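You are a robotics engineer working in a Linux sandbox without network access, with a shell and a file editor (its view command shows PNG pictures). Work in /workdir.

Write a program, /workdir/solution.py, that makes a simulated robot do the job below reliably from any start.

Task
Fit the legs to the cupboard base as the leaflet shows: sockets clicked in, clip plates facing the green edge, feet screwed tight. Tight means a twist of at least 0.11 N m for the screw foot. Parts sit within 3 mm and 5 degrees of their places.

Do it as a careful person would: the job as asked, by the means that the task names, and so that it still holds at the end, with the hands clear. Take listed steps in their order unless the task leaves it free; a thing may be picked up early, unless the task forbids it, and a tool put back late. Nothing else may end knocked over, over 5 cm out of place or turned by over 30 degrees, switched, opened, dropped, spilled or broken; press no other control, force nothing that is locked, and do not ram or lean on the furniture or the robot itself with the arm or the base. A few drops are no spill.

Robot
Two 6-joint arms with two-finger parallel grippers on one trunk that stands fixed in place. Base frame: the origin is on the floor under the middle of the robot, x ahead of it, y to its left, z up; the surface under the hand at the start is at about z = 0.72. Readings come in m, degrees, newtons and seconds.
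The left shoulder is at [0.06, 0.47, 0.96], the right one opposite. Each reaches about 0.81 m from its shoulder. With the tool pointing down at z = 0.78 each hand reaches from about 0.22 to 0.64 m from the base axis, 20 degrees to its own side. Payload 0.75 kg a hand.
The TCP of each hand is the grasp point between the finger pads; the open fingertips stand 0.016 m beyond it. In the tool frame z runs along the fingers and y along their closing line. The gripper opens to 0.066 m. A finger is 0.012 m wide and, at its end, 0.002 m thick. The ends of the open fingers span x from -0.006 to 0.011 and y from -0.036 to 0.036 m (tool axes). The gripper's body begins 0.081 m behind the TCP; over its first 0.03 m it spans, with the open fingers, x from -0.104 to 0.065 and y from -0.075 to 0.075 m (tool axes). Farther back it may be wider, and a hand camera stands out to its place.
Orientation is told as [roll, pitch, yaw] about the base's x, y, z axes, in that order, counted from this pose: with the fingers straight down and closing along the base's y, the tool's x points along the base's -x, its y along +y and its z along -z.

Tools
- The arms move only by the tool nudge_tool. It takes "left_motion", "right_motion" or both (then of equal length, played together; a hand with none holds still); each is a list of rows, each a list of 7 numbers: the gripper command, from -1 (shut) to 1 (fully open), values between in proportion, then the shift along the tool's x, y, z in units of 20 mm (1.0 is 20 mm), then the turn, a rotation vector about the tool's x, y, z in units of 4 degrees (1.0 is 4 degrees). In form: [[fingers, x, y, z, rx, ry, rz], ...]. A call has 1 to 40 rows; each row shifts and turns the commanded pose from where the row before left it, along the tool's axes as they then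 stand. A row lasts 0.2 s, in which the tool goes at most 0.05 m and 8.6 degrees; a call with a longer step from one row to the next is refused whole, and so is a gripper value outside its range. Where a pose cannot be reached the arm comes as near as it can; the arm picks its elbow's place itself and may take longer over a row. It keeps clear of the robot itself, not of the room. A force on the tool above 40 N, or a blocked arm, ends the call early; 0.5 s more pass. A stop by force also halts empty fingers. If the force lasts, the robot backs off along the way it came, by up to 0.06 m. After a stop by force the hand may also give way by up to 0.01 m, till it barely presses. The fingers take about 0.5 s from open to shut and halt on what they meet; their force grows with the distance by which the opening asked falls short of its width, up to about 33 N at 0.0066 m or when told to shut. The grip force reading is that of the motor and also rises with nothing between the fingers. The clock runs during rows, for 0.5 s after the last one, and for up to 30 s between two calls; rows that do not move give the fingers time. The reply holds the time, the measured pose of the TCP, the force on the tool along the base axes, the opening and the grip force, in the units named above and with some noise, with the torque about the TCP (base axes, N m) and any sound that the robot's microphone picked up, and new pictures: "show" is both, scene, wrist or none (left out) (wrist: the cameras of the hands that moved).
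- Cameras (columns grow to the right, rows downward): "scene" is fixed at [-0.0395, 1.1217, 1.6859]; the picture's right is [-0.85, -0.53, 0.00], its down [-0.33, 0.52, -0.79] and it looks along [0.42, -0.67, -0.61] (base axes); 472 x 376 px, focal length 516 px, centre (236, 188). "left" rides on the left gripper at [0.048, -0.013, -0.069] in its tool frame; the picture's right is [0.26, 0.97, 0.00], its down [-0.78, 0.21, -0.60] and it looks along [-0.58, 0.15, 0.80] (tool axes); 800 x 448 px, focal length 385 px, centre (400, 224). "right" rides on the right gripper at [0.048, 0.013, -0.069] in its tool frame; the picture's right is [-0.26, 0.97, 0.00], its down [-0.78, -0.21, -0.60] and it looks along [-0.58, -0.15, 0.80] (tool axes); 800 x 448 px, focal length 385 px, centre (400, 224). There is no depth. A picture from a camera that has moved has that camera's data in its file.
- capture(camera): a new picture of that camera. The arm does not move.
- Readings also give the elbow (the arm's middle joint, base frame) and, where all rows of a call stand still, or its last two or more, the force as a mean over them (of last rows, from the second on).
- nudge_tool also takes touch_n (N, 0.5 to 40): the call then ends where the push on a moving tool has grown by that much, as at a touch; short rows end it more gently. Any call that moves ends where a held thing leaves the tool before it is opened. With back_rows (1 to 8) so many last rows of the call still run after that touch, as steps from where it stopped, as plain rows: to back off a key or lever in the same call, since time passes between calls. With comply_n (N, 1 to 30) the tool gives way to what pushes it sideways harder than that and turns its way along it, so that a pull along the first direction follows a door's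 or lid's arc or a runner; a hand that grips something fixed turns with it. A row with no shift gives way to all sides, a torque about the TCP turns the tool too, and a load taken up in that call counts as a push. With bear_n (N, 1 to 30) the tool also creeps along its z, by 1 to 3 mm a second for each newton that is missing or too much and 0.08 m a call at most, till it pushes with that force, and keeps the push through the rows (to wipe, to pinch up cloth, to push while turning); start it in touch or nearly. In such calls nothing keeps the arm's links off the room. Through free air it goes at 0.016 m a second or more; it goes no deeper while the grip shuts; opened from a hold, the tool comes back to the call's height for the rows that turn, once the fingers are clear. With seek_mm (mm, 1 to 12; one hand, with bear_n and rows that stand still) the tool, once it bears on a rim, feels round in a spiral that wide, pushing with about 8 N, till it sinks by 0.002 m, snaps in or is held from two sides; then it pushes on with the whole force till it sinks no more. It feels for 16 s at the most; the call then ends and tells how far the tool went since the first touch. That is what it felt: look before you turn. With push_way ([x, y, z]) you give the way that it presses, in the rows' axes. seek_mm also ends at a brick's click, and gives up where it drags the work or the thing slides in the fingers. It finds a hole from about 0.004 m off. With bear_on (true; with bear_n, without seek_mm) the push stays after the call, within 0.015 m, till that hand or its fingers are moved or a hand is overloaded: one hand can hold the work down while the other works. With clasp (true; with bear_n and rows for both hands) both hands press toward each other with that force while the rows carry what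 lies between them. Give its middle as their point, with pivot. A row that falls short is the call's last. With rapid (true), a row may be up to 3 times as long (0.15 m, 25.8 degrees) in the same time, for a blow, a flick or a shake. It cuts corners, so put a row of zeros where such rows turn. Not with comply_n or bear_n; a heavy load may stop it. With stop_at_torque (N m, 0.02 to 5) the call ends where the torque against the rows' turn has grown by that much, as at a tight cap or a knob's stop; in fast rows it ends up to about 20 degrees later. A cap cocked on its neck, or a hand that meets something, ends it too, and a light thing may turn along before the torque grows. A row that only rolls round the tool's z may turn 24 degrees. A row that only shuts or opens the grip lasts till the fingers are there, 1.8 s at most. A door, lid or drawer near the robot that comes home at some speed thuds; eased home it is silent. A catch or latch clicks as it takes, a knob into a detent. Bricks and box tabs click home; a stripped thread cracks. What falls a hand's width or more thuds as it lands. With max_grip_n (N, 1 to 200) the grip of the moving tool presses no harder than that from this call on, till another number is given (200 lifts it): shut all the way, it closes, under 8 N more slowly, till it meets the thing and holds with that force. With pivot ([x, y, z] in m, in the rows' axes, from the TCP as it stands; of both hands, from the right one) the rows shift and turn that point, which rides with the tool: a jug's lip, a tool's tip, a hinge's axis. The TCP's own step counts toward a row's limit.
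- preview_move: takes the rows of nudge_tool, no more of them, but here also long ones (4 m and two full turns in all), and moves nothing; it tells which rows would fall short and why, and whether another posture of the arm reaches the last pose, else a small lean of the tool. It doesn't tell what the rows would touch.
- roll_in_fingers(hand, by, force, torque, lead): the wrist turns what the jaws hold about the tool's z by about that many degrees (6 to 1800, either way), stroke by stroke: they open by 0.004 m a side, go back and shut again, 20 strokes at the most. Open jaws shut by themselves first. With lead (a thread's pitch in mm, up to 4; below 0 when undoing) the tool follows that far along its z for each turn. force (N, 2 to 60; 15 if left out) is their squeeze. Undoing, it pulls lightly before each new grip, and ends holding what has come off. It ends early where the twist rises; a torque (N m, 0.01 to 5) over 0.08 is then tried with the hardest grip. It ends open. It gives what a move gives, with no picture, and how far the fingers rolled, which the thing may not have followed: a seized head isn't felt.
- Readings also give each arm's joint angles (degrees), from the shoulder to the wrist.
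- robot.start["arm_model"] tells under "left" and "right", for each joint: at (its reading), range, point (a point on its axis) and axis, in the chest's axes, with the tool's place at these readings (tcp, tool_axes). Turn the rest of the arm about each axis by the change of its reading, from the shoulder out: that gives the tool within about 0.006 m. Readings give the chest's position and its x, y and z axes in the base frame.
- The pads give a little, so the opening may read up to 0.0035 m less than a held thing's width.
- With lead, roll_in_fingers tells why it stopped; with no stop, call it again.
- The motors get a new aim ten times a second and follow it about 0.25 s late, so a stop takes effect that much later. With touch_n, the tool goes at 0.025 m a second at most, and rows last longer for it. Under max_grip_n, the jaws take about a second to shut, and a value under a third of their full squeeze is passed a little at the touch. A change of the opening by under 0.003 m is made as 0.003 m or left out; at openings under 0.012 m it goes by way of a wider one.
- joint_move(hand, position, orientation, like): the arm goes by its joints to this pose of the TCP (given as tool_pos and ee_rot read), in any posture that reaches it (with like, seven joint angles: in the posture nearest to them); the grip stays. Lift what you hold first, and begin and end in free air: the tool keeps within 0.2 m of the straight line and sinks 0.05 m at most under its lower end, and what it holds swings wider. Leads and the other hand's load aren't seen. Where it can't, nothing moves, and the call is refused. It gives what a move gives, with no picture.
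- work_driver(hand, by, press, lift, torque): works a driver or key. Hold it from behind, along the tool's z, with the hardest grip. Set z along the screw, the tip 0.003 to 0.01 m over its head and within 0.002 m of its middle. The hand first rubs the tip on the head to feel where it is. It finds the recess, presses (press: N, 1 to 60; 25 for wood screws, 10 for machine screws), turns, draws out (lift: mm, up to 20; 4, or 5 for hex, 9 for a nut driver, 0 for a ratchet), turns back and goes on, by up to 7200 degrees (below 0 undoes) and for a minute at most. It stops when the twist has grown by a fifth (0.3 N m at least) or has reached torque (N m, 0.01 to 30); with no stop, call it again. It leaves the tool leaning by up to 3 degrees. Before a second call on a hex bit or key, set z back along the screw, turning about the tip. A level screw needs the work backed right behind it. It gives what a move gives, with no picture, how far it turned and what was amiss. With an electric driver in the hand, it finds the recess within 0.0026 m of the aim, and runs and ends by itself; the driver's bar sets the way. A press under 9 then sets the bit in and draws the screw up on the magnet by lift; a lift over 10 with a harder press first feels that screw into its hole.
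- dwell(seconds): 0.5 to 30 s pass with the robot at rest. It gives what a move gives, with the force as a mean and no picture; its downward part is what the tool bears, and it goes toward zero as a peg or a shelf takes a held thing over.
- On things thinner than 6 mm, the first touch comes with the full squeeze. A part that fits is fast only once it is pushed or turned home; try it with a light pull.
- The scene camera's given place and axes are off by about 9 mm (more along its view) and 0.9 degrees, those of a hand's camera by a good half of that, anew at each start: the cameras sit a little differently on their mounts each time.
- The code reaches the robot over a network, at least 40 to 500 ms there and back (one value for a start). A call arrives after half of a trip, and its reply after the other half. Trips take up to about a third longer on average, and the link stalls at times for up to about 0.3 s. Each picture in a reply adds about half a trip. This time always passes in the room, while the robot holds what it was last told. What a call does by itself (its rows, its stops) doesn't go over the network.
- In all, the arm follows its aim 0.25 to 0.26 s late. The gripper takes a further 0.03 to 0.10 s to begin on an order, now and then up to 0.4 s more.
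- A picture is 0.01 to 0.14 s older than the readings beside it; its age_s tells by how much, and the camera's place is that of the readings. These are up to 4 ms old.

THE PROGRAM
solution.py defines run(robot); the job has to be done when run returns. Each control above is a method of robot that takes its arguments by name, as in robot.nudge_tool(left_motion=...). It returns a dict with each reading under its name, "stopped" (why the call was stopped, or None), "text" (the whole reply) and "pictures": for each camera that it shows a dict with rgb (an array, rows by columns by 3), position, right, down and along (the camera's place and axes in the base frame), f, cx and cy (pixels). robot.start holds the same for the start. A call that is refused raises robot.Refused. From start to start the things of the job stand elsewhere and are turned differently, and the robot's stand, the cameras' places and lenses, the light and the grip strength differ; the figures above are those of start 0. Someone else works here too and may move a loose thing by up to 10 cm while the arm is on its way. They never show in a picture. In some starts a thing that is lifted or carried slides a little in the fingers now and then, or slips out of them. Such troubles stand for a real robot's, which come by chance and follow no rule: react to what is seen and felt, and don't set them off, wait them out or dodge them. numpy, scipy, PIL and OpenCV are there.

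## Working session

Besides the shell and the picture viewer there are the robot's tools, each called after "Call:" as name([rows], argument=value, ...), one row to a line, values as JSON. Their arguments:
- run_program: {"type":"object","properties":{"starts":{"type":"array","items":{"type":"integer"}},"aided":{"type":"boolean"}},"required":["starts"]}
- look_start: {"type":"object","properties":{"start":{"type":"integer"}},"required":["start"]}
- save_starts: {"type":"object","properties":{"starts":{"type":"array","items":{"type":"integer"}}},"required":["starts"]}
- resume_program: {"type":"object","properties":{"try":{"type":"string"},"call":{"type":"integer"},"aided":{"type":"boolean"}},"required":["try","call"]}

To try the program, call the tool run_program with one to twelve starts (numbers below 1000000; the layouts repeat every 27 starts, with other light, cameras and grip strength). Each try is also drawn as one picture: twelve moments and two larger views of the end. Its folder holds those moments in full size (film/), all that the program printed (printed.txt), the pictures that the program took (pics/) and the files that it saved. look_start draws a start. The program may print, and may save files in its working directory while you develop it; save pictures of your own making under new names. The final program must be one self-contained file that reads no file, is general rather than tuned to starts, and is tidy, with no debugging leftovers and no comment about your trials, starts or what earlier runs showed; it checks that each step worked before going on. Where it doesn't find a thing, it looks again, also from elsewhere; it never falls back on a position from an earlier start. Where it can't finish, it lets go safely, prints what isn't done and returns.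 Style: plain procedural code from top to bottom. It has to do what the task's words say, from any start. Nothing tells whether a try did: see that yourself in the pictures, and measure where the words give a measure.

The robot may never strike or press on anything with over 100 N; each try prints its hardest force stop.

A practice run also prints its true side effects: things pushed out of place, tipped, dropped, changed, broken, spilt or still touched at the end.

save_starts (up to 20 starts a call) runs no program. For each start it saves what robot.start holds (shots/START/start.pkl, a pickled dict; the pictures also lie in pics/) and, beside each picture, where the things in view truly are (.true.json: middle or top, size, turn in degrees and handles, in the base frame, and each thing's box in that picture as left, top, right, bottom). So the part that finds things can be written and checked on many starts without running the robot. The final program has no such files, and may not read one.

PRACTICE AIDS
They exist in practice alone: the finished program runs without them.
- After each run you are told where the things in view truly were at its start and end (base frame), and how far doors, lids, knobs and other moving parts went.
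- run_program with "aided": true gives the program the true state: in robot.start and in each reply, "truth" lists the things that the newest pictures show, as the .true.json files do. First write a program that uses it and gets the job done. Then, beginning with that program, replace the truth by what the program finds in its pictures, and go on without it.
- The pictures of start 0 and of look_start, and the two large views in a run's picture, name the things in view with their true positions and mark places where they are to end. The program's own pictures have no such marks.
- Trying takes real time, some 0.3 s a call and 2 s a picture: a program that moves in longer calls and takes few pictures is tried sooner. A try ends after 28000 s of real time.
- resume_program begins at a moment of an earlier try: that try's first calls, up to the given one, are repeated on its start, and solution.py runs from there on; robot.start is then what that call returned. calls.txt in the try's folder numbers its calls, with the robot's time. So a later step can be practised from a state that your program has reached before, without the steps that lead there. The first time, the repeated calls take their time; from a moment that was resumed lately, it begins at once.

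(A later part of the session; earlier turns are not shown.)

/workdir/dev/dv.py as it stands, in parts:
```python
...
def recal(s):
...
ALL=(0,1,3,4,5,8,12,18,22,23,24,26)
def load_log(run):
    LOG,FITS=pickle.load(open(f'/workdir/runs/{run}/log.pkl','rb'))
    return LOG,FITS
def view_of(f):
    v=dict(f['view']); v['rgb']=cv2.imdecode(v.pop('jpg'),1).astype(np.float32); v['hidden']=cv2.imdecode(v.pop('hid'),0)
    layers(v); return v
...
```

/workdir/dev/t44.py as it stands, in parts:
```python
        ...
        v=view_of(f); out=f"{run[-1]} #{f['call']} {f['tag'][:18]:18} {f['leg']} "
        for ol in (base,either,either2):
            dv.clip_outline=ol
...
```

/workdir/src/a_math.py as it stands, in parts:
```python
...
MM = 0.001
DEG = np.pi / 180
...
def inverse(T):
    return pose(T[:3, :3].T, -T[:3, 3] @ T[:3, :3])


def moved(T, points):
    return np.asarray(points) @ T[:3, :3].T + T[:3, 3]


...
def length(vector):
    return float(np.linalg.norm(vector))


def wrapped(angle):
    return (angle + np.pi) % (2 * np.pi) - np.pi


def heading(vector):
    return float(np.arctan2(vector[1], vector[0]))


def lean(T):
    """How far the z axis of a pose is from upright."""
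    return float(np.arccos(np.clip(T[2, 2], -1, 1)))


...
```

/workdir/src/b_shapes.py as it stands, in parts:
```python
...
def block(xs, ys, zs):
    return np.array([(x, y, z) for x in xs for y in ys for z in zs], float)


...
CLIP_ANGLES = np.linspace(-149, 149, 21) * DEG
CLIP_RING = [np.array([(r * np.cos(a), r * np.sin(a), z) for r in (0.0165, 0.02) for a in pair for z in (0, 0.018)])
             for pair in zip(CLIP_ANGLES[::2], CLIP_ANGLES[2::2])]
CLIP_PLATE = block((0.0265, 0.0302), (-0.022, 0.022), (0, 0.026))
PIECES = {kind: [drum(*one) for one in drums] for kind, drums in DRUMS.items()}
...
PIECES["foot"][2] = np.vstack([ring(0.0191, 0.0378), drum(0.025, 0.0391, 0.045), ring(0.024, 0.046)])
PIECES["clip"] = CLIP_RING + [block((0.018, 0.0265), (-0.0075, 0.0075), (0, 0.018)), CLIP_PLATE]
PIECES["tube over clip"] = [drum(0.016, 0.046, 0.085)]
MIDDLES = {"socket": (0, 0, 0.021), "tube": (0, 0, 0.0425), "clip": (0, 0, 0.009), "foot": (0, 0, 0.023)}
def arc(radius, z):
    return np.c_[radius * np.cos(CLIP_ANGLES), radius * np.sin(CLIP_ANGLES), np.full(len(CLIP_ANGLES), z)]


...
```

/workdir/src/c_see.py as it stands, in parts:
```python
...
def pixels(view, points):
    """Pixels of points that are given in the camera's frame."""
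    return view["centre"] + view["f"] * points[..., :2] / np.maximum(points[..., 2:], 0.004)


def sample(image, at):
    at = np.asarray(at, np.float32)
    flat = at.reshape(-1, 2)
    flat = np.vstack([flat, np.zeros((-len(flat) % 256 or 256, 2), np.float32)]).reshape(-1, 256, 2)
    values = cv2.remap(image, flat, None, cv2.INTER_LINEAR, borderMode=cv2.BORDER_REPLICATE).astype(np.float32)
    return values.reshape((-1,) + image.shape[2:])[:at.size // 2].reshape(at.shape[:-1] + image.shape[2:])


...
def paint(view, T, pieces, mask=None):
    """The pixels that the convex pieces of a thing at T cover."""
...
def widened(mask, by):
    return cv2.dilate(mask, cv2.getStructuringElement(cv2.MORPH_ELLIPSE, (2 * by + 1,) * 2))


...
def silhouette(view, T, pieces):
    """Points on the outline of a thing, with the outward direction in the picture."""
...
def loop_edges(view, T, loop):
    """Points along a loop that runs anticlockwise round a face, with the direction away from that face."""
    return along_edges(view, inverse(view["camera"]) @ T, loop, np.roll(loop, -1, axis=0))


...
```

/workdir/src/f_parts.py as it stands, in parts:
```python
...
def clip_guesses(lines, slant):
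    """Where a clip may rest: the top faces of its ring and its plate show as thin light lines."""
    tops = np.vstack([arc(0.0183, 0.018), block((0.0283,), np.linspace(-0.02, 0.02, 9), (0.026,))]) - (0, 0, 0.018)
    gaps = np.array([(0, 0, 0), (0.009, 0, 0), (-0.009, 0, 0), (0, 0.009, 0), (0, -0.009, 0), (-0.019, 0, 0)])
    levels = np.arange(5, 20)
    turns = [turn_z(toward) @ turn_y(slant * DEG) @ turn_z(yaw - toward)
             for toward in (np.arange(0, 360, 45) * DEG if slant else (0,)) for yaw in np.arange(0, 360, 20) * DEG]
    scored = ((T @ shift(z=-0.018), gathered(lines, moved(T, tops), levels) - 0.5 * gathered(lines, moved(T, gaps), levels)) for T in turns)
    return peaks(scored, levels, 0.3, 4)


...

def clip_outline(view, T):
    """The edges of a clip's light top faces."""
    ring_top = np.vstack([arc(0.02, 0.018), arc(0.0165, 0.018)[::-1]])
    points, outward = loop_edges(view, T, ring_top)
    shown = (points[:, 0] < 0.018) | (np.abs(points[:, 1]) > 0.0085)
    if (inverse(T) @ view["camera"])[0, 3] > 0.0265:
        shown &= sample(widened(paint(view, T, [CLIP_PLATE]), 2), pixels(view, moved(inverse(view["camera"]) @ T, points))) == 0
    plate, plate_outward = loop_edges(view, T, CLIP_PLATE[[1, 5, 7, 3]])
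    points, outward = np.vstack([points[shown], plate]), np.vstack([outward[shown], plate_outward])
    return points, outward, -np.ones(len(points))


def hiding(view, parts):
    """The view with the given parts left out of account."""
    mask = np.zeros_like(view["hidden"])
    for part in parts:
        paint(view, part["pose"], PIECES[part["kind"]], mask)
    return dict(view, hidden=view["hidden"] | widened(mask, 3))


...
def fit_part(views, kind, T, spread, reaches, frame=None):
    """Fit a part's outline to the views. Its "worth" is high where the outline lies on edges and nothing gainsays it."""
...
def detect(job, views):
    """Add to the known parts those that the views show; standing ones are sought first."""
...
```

View /workdir/pics/m1.png

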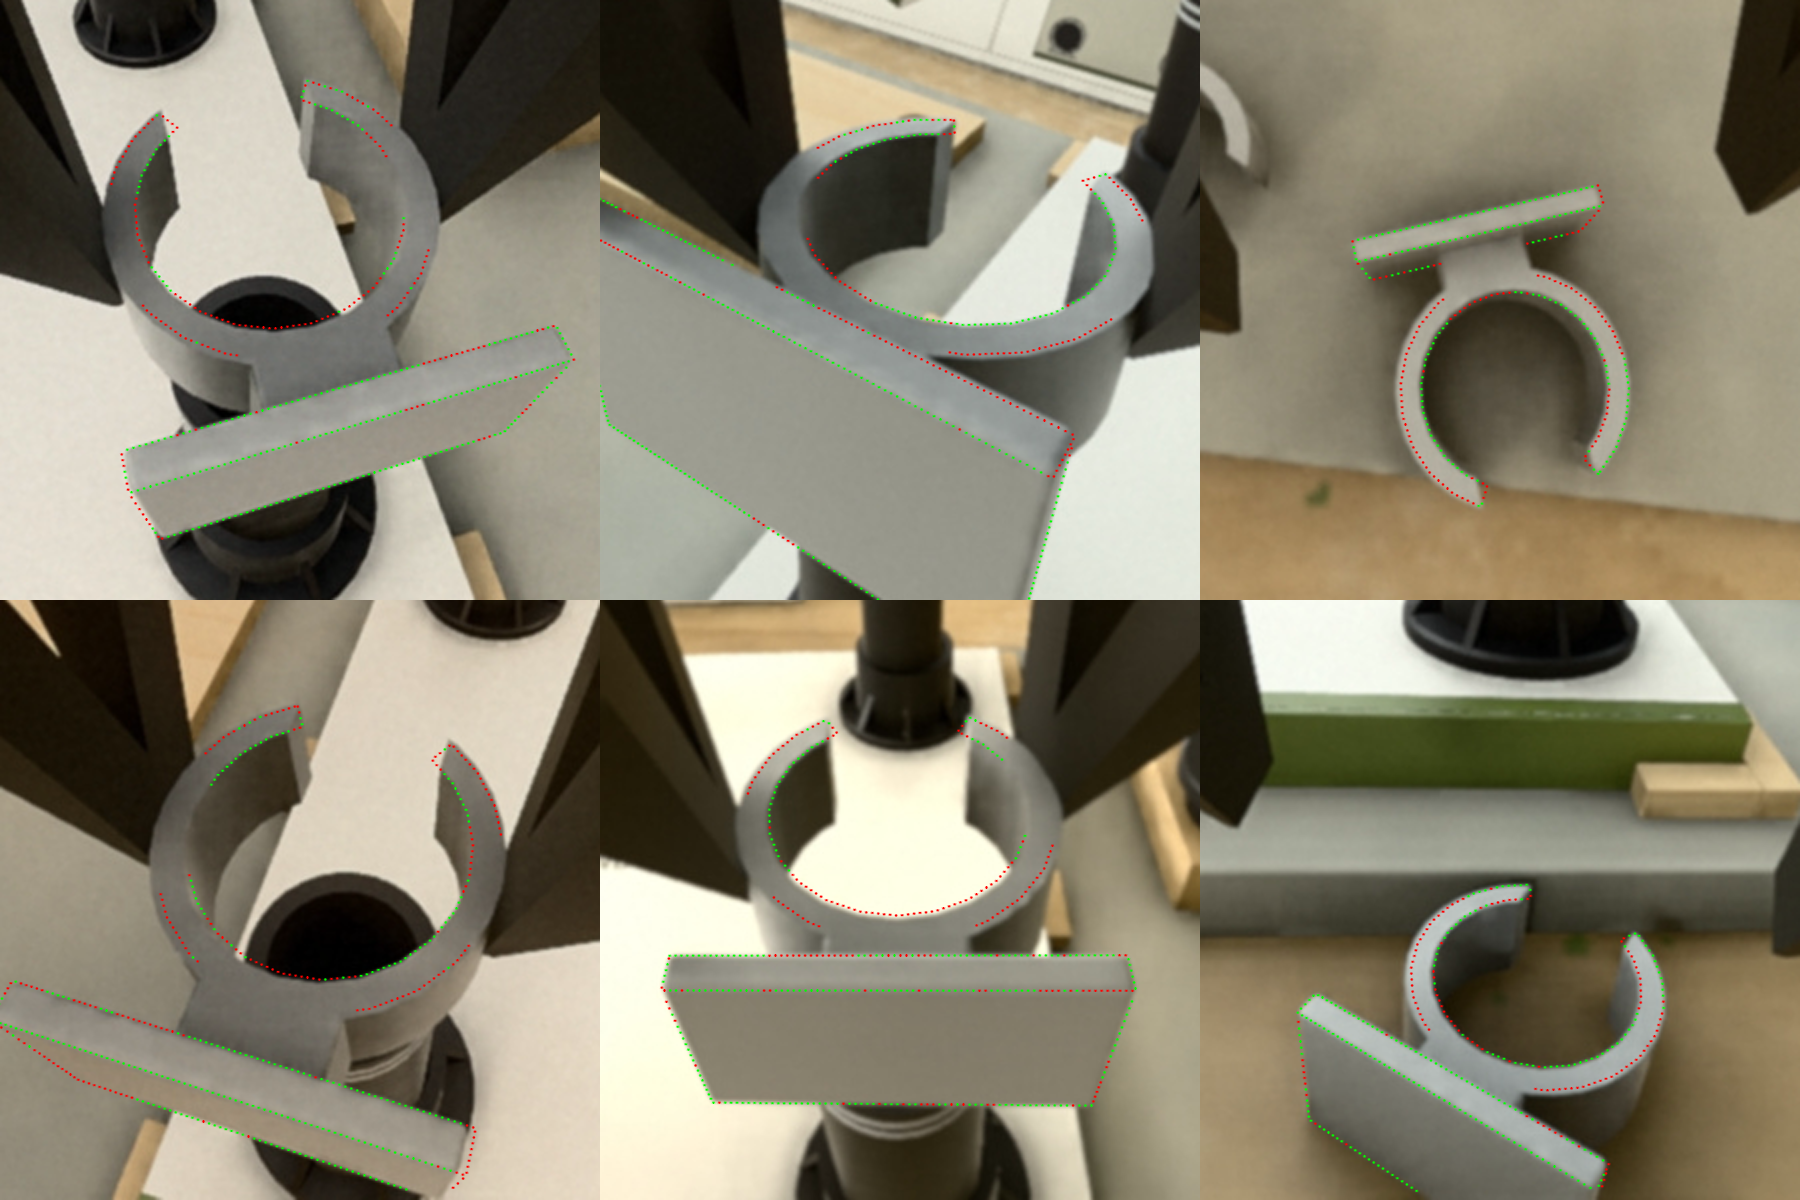

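```bash
cd /workdir/dev && cat > t46.py <<'E'
from dv import *
import dv
from scipy.optimize import minimize
def make(P):
    ri,ro,zt,x0,x1,hw,z0=np.array(P)*MM
    plate=block((x0,x1),(-hw,hw),(z0,.026))
    def ol(view,T):
        ring_top=np.vstack([arc(ro,zt),arc(ri,zt)[::-1]]); p,o=loop_edges(view,T,ring_top)
        shown=((p[:,0]<.018)|(np.abs(p[:,1])>.0095))&(p[:,0]>-.012)
        if (inverse(T)@view['camera'])[0,3]>x0: shown&=sample(widened(paint(view,T,[plate]),2),pixels(view,moved(inverse(view['camera'])@T,p)))==0
        a,b=loop_edges(view,T,plate[[1,5,7,3]]); q,w=silhouette(view,T,PIECES['clip'][:-1]+[plate]); k=(q[:,0]>x0-1e-5)&(q[:,2]<.025)
        p=np.vstack([p[shown],a,q[k]]); return p,np.vstack([o[shown],b,w[k]]),np.zeros(len(p))
    return ol
D=[]
for run in ('014_start2','014_start0','014_start3'):
    L,F=load_log(run)
    for f in F:
        if f['kind']=='clip' and f['ok'] and f['leg'] is None: D.append([view_of(f),f['after'],f['spread']])
def score(P,keep=False):
    dv.clip_outline=make(P); s=[]
    for d in D:
        r=fit_part([d[0]],'clip',d[1],d[2],(5,3,2,2)); s.append(r['share'])
        if keep: d[1]=r['pose']
    return np.mean(s)
P=np.array([16.5,20.8,18,26.5,30.2,22,0]); best=score(P,True); print(best)
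for step in (.4,.2,.2,.1):
    for i in (0,1,2,3,4,5,6):
        for sg in (1,-1):
            while True:
                Q=P.copy(); Q[i]+=sg*step; s=score(Q)
                if s>best+.002: P,best=Q,score(Q,True)
                else: break
    print(step,P,best)
E
time python t46.py
```

```text
0.7620663129466483
0.4 [16.9 20.8 18.  26.1 30.2 22.  -0.4] 0.8203950688764844
0.2 [16.7 20.8 18.2 26.3 30.2 22.  -0.4] 0.8789894078771574
0.2 [16.7 20.8 18.2 26.3 30.2 22.  -0.4] 0.8789894078771574
0.1 [16.7 20.8 18.2 26.3 30.2 22.  -0.4] 0.8789894078771574
real	0m11.251s
user	0m11.246s
sys	0m0.146s
```

```bash
cd /workdir && python - <<'E'
p='src/b_shapes.py'; s=open(p).read()
s=s.replace("for r in (0.0165, 0.02) for a in pair for z in (0, 0.018)","for r in (0.0167, 0.0208) for a in pair for z in (0, 0.0184)")
s=s.replace("CLIP_PLATE = block((0.0265, 0.0302), (-0.022, 0.022), (0, 0.026))","CLIP_PLATE = block((0.0263, 0.0302), (-0.022, 0.022), (0, 0.0263))")
s=s.replace("block((0.018, 0.0265), (-0.0075, 0.0075), (0, 0.018))","block((0.018, 0.0263), (-0.008, 0.008), (0, 0.0184))")
open(p,'w').write(s)
p='src/f_parts.py'; s=open(p).read()
a=s.index('def clip_outline('); b=s.index('def hiding(')
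s=s[:a]+'''def clip_outline(view, T):
    """The edges of a clip's top faces, which from afar are light lines; from near by, also its plate's silhouette."""
    seen, eye = inverse(view["camera"]) @ T, (inverse(T) @ view["camera"])[:3, 3]
    points, outward = loop_edges(view, T, np.vstack([arc(0.0208, 0.0184), arc(0.0167, 0.0184)[::-1]]))
    shown = (points[:, 0] > -0.013) & ((points[:, 0] < 0.018) | (np.abs(points[:, 1]) > 0.0095))
    if eye[0] > 0.026:
        shown &= sample(widened(paint(view, T, [CLIP_PLATE]), 2), pixels(view, moved(seen, points))) == 0
    edges = [(points[shown], outward[shown]), loop_edges(view, T, CLIP_PLATE[[1, 5, 7, 3]])]
    if length(eye) < 0.2:
        points, outward = silhouette(view, T, PIECES["clip"])
        shown = (points[:, 0] > 0.026) & (points[:, 2] < 0.025)
        edges.append((points[shown], outward[shown]))
    points, outward = (np.vstack(column) for column in zip(*edges))
    return points, outward, np.full(len(points), 0 if length(eye) < 0.2 else -1)


'''+s[b:]
s=s.replace("arc(0.0183, 0.018)","arc(0.0187, 0.018)")
open(p,'w').write(s)
E
cd dev && sed -i 's/for ol in (base,either,either2):/for ol in (base,):/' t44.py && python t44.py 014_start2 014_start0 014_start3; cat t28.py
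```

```text
2 #219 sight_resting<take None | 0.97 [-0.6 -1.6 -2.9] 0.6 (0.14)
2 #224 sight_held<hover_o None | 0.75 [ 0.4 -0.5 -0.9] 0.5 (0.07)
2 #232 sight_resting<let_ 2 | 0.84 [-0.1 -1.1 -1.4] 0.6 (0.39)
2 #234 sight_resting<take None | 0.94 [ 1.3 -0.3 -2.3] 0.1 (0.11)
2 #240 sight_held<hover_o None | 0.41 [-0.  -1.1  0.6] 0.2 (0.34)
2 #246 sight_held<put_on_ None | 0.84 [ 0.1  0.1 -1.2] -0.1 (0.35)
2 #249 sight_held<put_on_ None | 0.86 [ 0.2 -0.1 -0.9] 0.4 (0.34)
2 #253 sight_held<put_on_ None | 0.82 [-0.2 -0.3 -0.9] 0.9 (0.28)
2 #262 sight_resting<let_ 3 | 0.65 [-0.7 -0.8 -0.5] 0.1 (0.20)
0 #177 sight_resting<take None | 0.94 [-0.2  0.4 -1.6] -0.2 (0.19)
0 #203 sight_resting<take None | 0.97 [ 0.5  0.8 -1.4] -0.0 (0.18)
0 #208 sight_held<hover_o None | 0.61 [ 0.1  0.1 -2.2] 1.0 (0.28)
0 #218 sight_resting<let_ 2 | 0.84 [ 0.7 -0.3 -1.2] 0.4 (0.13)
0 #219 sight_resting<take None | 0.96 [ 0.5  1.5 -1.4] -0.2 (0.22)
0 #226 sight_held<hover_o None | 0.92 [ 0.1  1.3 -0.6] 0.0 (0.24)
0 #231 sight_resting<let_ None | 0.95 [ 1.   1.5 -1.1] -0.1 (0.14)
0 #233 sight_resting<take None | 0.98 [ 0.6 -0.  -0.7] -0.1 (0.13)
0 #240 sight_held<hover_o None | 0.62 [ 0.3  0.6 -1.2] 0.6 (0.21)
0 #250 sight_resting<let_ 3 | 0.83 [-0.  -0.  -0.4] 0.1 (0.26)
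3 #219 sight_resting<take None | 0.08 [ 40.7 -59.2  -0.3] -9.3 (0.22)
3 #241 sight_resting<take None | 0.91 [ 0.9 -0.3 -1.5] 0.5 (0.19)
3 #246 sight_held<hover_o None | 0.83 [ 1.5  0.2 -1.6] -0.2 (0.20)
3 #254 sight_resting<let_ 2 | 0.80 [ 0.9 -0.4 -1.8] 0.6 (0.25)
import dv
from dv import *
def err(S,kind,T):
    c=moved(T,MIDDLES[kind] if kind!='clip' else (0.0065,0,.013)); t=min([t for t in S['things'] if t[0]==kind],key=lambda t:length(t[1]-c))
    e=(c-t[1])*1e3
    return e,t
for s in [int(a) for a in sys.argv[1:]] or ALL:
    S=recal(s); job={'parts':[]}; rej=[]; acc=[]
    def NOTE(standing,kind,T,f,accept,near):
        e,t=err(S,kind,T); x=f"{kind[0]}{'' if standing else '*'}{f['worth']:.2f}"
        pass
        if accept: acc.append(x+f"/{length(e):.0f}mm"+(f"/l{lean(T)/DEG:.0f}v{t[3]}" if abs(lean(T)/DEG-t[3])>3 or t[3] else '')+(f"/y{wrapped(heading(T[:3,0])-(t[2]-90)*DEG)/DEG:.0f}" if kind=='clip' else ''))
        elif f['worth']>.3: rej.append(x+f"/{length(e):.0f}")
    dv.NOTE=NOTE; t0=time.time(); detect(job,S['views']); print(s,len(acc),'%.1fs'%(time.time()-t0),*acc,'\n   rej',*rej[:8])
```

```bash
cd /workdir && sed -i 's/for r in (0.0167, 0.0208) for a in pair for z in (0, 0.0184)/for r in (0.0165, 0.0205) for a in pair for z in (0, 0.018)/; s/CLIP_PLATE = block((0.0263, 0.0302), (-0.022, 0.022), (0, 0.0263))/CLIP_PLATE = block((0.026, 0.0298), (-0.0217, 0.0217), (0, 0.026))/; s/block((0.018, 0.0263), (-0.008, 0.008), (0, 0.0184))/block((0.018, 0.026), (-0.008, 0.008), (0, 0.018))/' src/b_shapes.py && sed -i 's/arc(0.0208, 0.0184), arc(0.0167, 0.0184)/arc(0.0205, 0.018), arc(0.0165, 0.018)/; s/arc(0.0187, 0.018)/arc(0.0185, 0.018)/; s/block((0.0283,), np.linspace/block((0.028,), np.linspace/; s/shown = (points\[:, 0\] > 0.026) & (points\[:, 2\] < 0.025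)/shown = (points[:, 0] > 0.0259) \& (points[:, 2] < 0.025)/' src/f_parts.py && cd dev && python t44.py 014_start2 014_start0 014_start3 | cut -c1-80
cat > t28.py <<'E'
import dv
from dv import *
def err(S,kind,T):
    c=moved(T,MIDDLES[kind] if kind!='clip' else (0.0065,0,.013)); t=min([t for t in S['things'] if t[0]==kind],key=lambda t:length(t[1]-c))
    return (c-t[1])*1e3,t
_fp=dv.fit_part; W={}
def fp(*a,**k):
    f=_fp(*a,**k); W[id(f['pose'])]=f; return f
dv.fit_part=fp
for s in [int(a) for a in sys.argv[1:]] or ALL:
    S=recal(s); job={'parts':[]}; acc=[]; t0=time.time(); detect(job,S['views'])
    for p in job['parts']:
        T=p['pose']; kind=p['kind']; e,t=err(S,kind,T); w=W.get(id(T),{'worth':-1})['worth']
        acc.append(f"{kind[0]}{w:.2f}/{length(e):.0f}"+(f"/l{lean(T)/DEG:.0f}v{t[3]}" if abs(lean(T)/DEG-t[3])>3 or t[3] else '')+(f"/y{wrapped(heading(T[:3,0])-(t[2]-90)*DEG)/DEG:.0f}" if kind=='clip' else ''))
    print(s,len(acc),'%.1fs'%(time.time()-t0),*sorted(acc))
E
python t28.py
```

```text
2 #219 sight_resting<take None | 0.97 [-0.8 -0.9 -0.7] 0.6 (0.14)
2 #224 sight_held<hover_o None | 0.78 [-0.4 -0.3  0.6] 0.5 (0.04)
2 #232 sight_resting<let_ 2 | 0.84 [-0.6 -0.9  0.8] 0.6 (0.38)
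2 #234 sight_resting<take None | 0.94 [ 0.2  0.  -0.6] 0.1 (0.12)
2 #240 sight_held<hover_o None | 0.40 [-0.8 -1.5  1.6] 0.2 (0.34)
2 #246 sight_held<put_on_ None | 0.86 [-0.7 -0.3 -0.2] -0.0 (0.35)
2 #249 sight_held<put_on_ None | 0.85 [-0.7 -0.5  0.2] 0.4 (0.36)
2 #253 sight_held<put_on_ None | 0.82 [-1.1 -0.7  0.3] 0.8 (0.27)
2 #262 sight_resting<let_ 3 | 0.75 [-1.  -1.2  1. ] 0.0 (0.26)
0 #177 sight_resting<take None | 0.92 [-0.2  0.6  0.5] -0.1 (0.17)
0 #203 sight_resting<take None | 0.96 [0.4 1.  0.6] -0.1 (0.19)
0 #208 sight_held<hover_o None | 0.65 [ 0.3  0.1 -1. ] 1.1 (0.28)
0 #218 sight_resting<let_ 2 | 0.87 [ 0.8 -0.5  0.5] 0.4 (0.18)
0 #219 sight_resting<take None | 0.94 [-0.   0.8  0.4] -0.3 (0.22)
0 #226 sight_held<hover_o None | 0.89 [-0.5  0.7  0.6] 0.0 (0.23)
0 #231 sight_resting<let_ None | 0.92 [0.4 0.9 0.6] -0.0 (0.14)
0 #233 sight_resting<take None | 0.99 [0.7 0.6 1.3] -0.0 (0.19)
0 #240 sight_held<hover_o None | 0.61 [-0.3  0.3  0.3] 0.6 (0.21)
0 #250 sight_resting<let_ 3 | 0.85 [-0.3 -0.2  1.7] 0.1 (0.25)
3 #219 sight_resting<take None | 0.09 [ 40.5 -59.2   0. ] -9.3 (0.23)
3 #241 sight_resting<take None | 0.92 [-0.3 -0.6  0.7] 0.4 (0.17)
3 #246 sight_held<hover_o None | 0.87 [ 0.5  0.1 -0.2] -0.2 (0.21)
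3 #254 sight_resting<let_ 2 | 0.81 [ 0.3 -0.4  0.1] 0.6 (0.24)
0 14 5.1s c0.99/1/y-0 c0.99/1/y-0 f0.93/1 f0.95/1 f0.97/1 f0.98/1 s0.88/0 s0.90/1 s0.94/1 s0.95/1 t0.75/0 t0.84/0 t0.89/1 t0.95/0
1 14 7.0s c0.97/1/y0 c0.98/0/y-0 f0.92/0 f0.94/0 f0.97/1 f0.98/0 s0.88/1 s0.90/0 s0.92/1 s0.94/0 t-1.00/1/l90v90 t0.88/0 t0.88/1 t0.90/1
3 14 6.0s c0.91/1/y0 c0.95/0/y0 f0.82/1 f0.83/1 f0.85/2 f0.92/2 s0.83/0 s0.88/0 s0.88/1 s0.93/1 t0.76/0 t0.77/1 t0.81/1 t0.81/1
4 14 6.7s c0.96/1/y0 c0.97/1/y1 f0.95/1 f0.95/1 f0.95/1 f0.96/1 s0.83/0 s0.88/1 s0.91/1 s0.96/0 t-1.00/1/l91v90 t0.81/1 t0.82/1 t0.88/0
5 14 4.6s c0.95/0/y-0 c0.97/1/y0 f0.91/1 f0.91/1 f0.92/1 f0.94/1 s0.83/1 s0.89/1 s0.91/1 s0.91/2 t0.74/0 t0.75/1 t0.76/1 t0.80/1
8 14 4.6s c0.90/1/y-0 c0.99/0/y-0 f0.93/0 f0.95/1 f0.96/0 f0.98/1 s0.82/1 s0.89/1 s0.90/1 s0.95/0 t0.81/1 t0.83/2 t0.86/0 t0.88/0
12 14 6.3s c0.94/1/y0 c0.95/1/y0 f0.90/0 f0.95/1 f0.95/1 f0.96/1 s0.86/1 s0.88/1 s0.90/1 s0.95/1 t-1.00/3/l95v90 t0.79/0 t0.79/1 t0.82/0
18 14 8.0s c0.88/1/l32v30/y-0 c0.90/1/y0 f0.85/1 f0.86/1 f0.91/1 f0.91/1 s0.89/0 s0.91/0 s0.92/0 s0.93/1 t0.75/1 t0.80/0 t0.80/0 t0.86/0
22 14 7.4s c0.87/1/l38v39/y-1 c0.93/0/y0 f0.89/0 f0.90/0 f0.90/0 f0.91/0 s0.74/1 s0.78/1 s0.84/1 s0.87/1 t0.74/0 t0.79/1 t0.80/2 t0.85/1
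23 14 6.8s c0.95/1/y-0 c0.97/1/y-0 f0.90/1 f0.93/1 f0.95/0 f0.95/0 s0.87/1 s0.90/1 s0.91/2 s0.92/1 t-1.00/1/l90v90 t0.79/1 t0.87/1 t0.88/0
24 14 8.5s c0.69/2/l41v42/y2 c0.91/0/y-0 f0.91/1 f0.94/1 f0.94/1 f0.97/1 s0.83/1 s0.92/0 s0.92/0 s0.92/0 t0.76/0 t0.78/0 t0.78/1 t0.80/0
26 14 7.8s c0.86/1/l30v29/y-4 c0.89/1/l34v35/y-0 f0.95/0 f0.95/1 f0.96/0 f0.97/0 s0.86/1 s0.88/1 s0.89/1 s0.91/1 t0.78/0 t0.85/0 t0.88/1 t0.91/0
```

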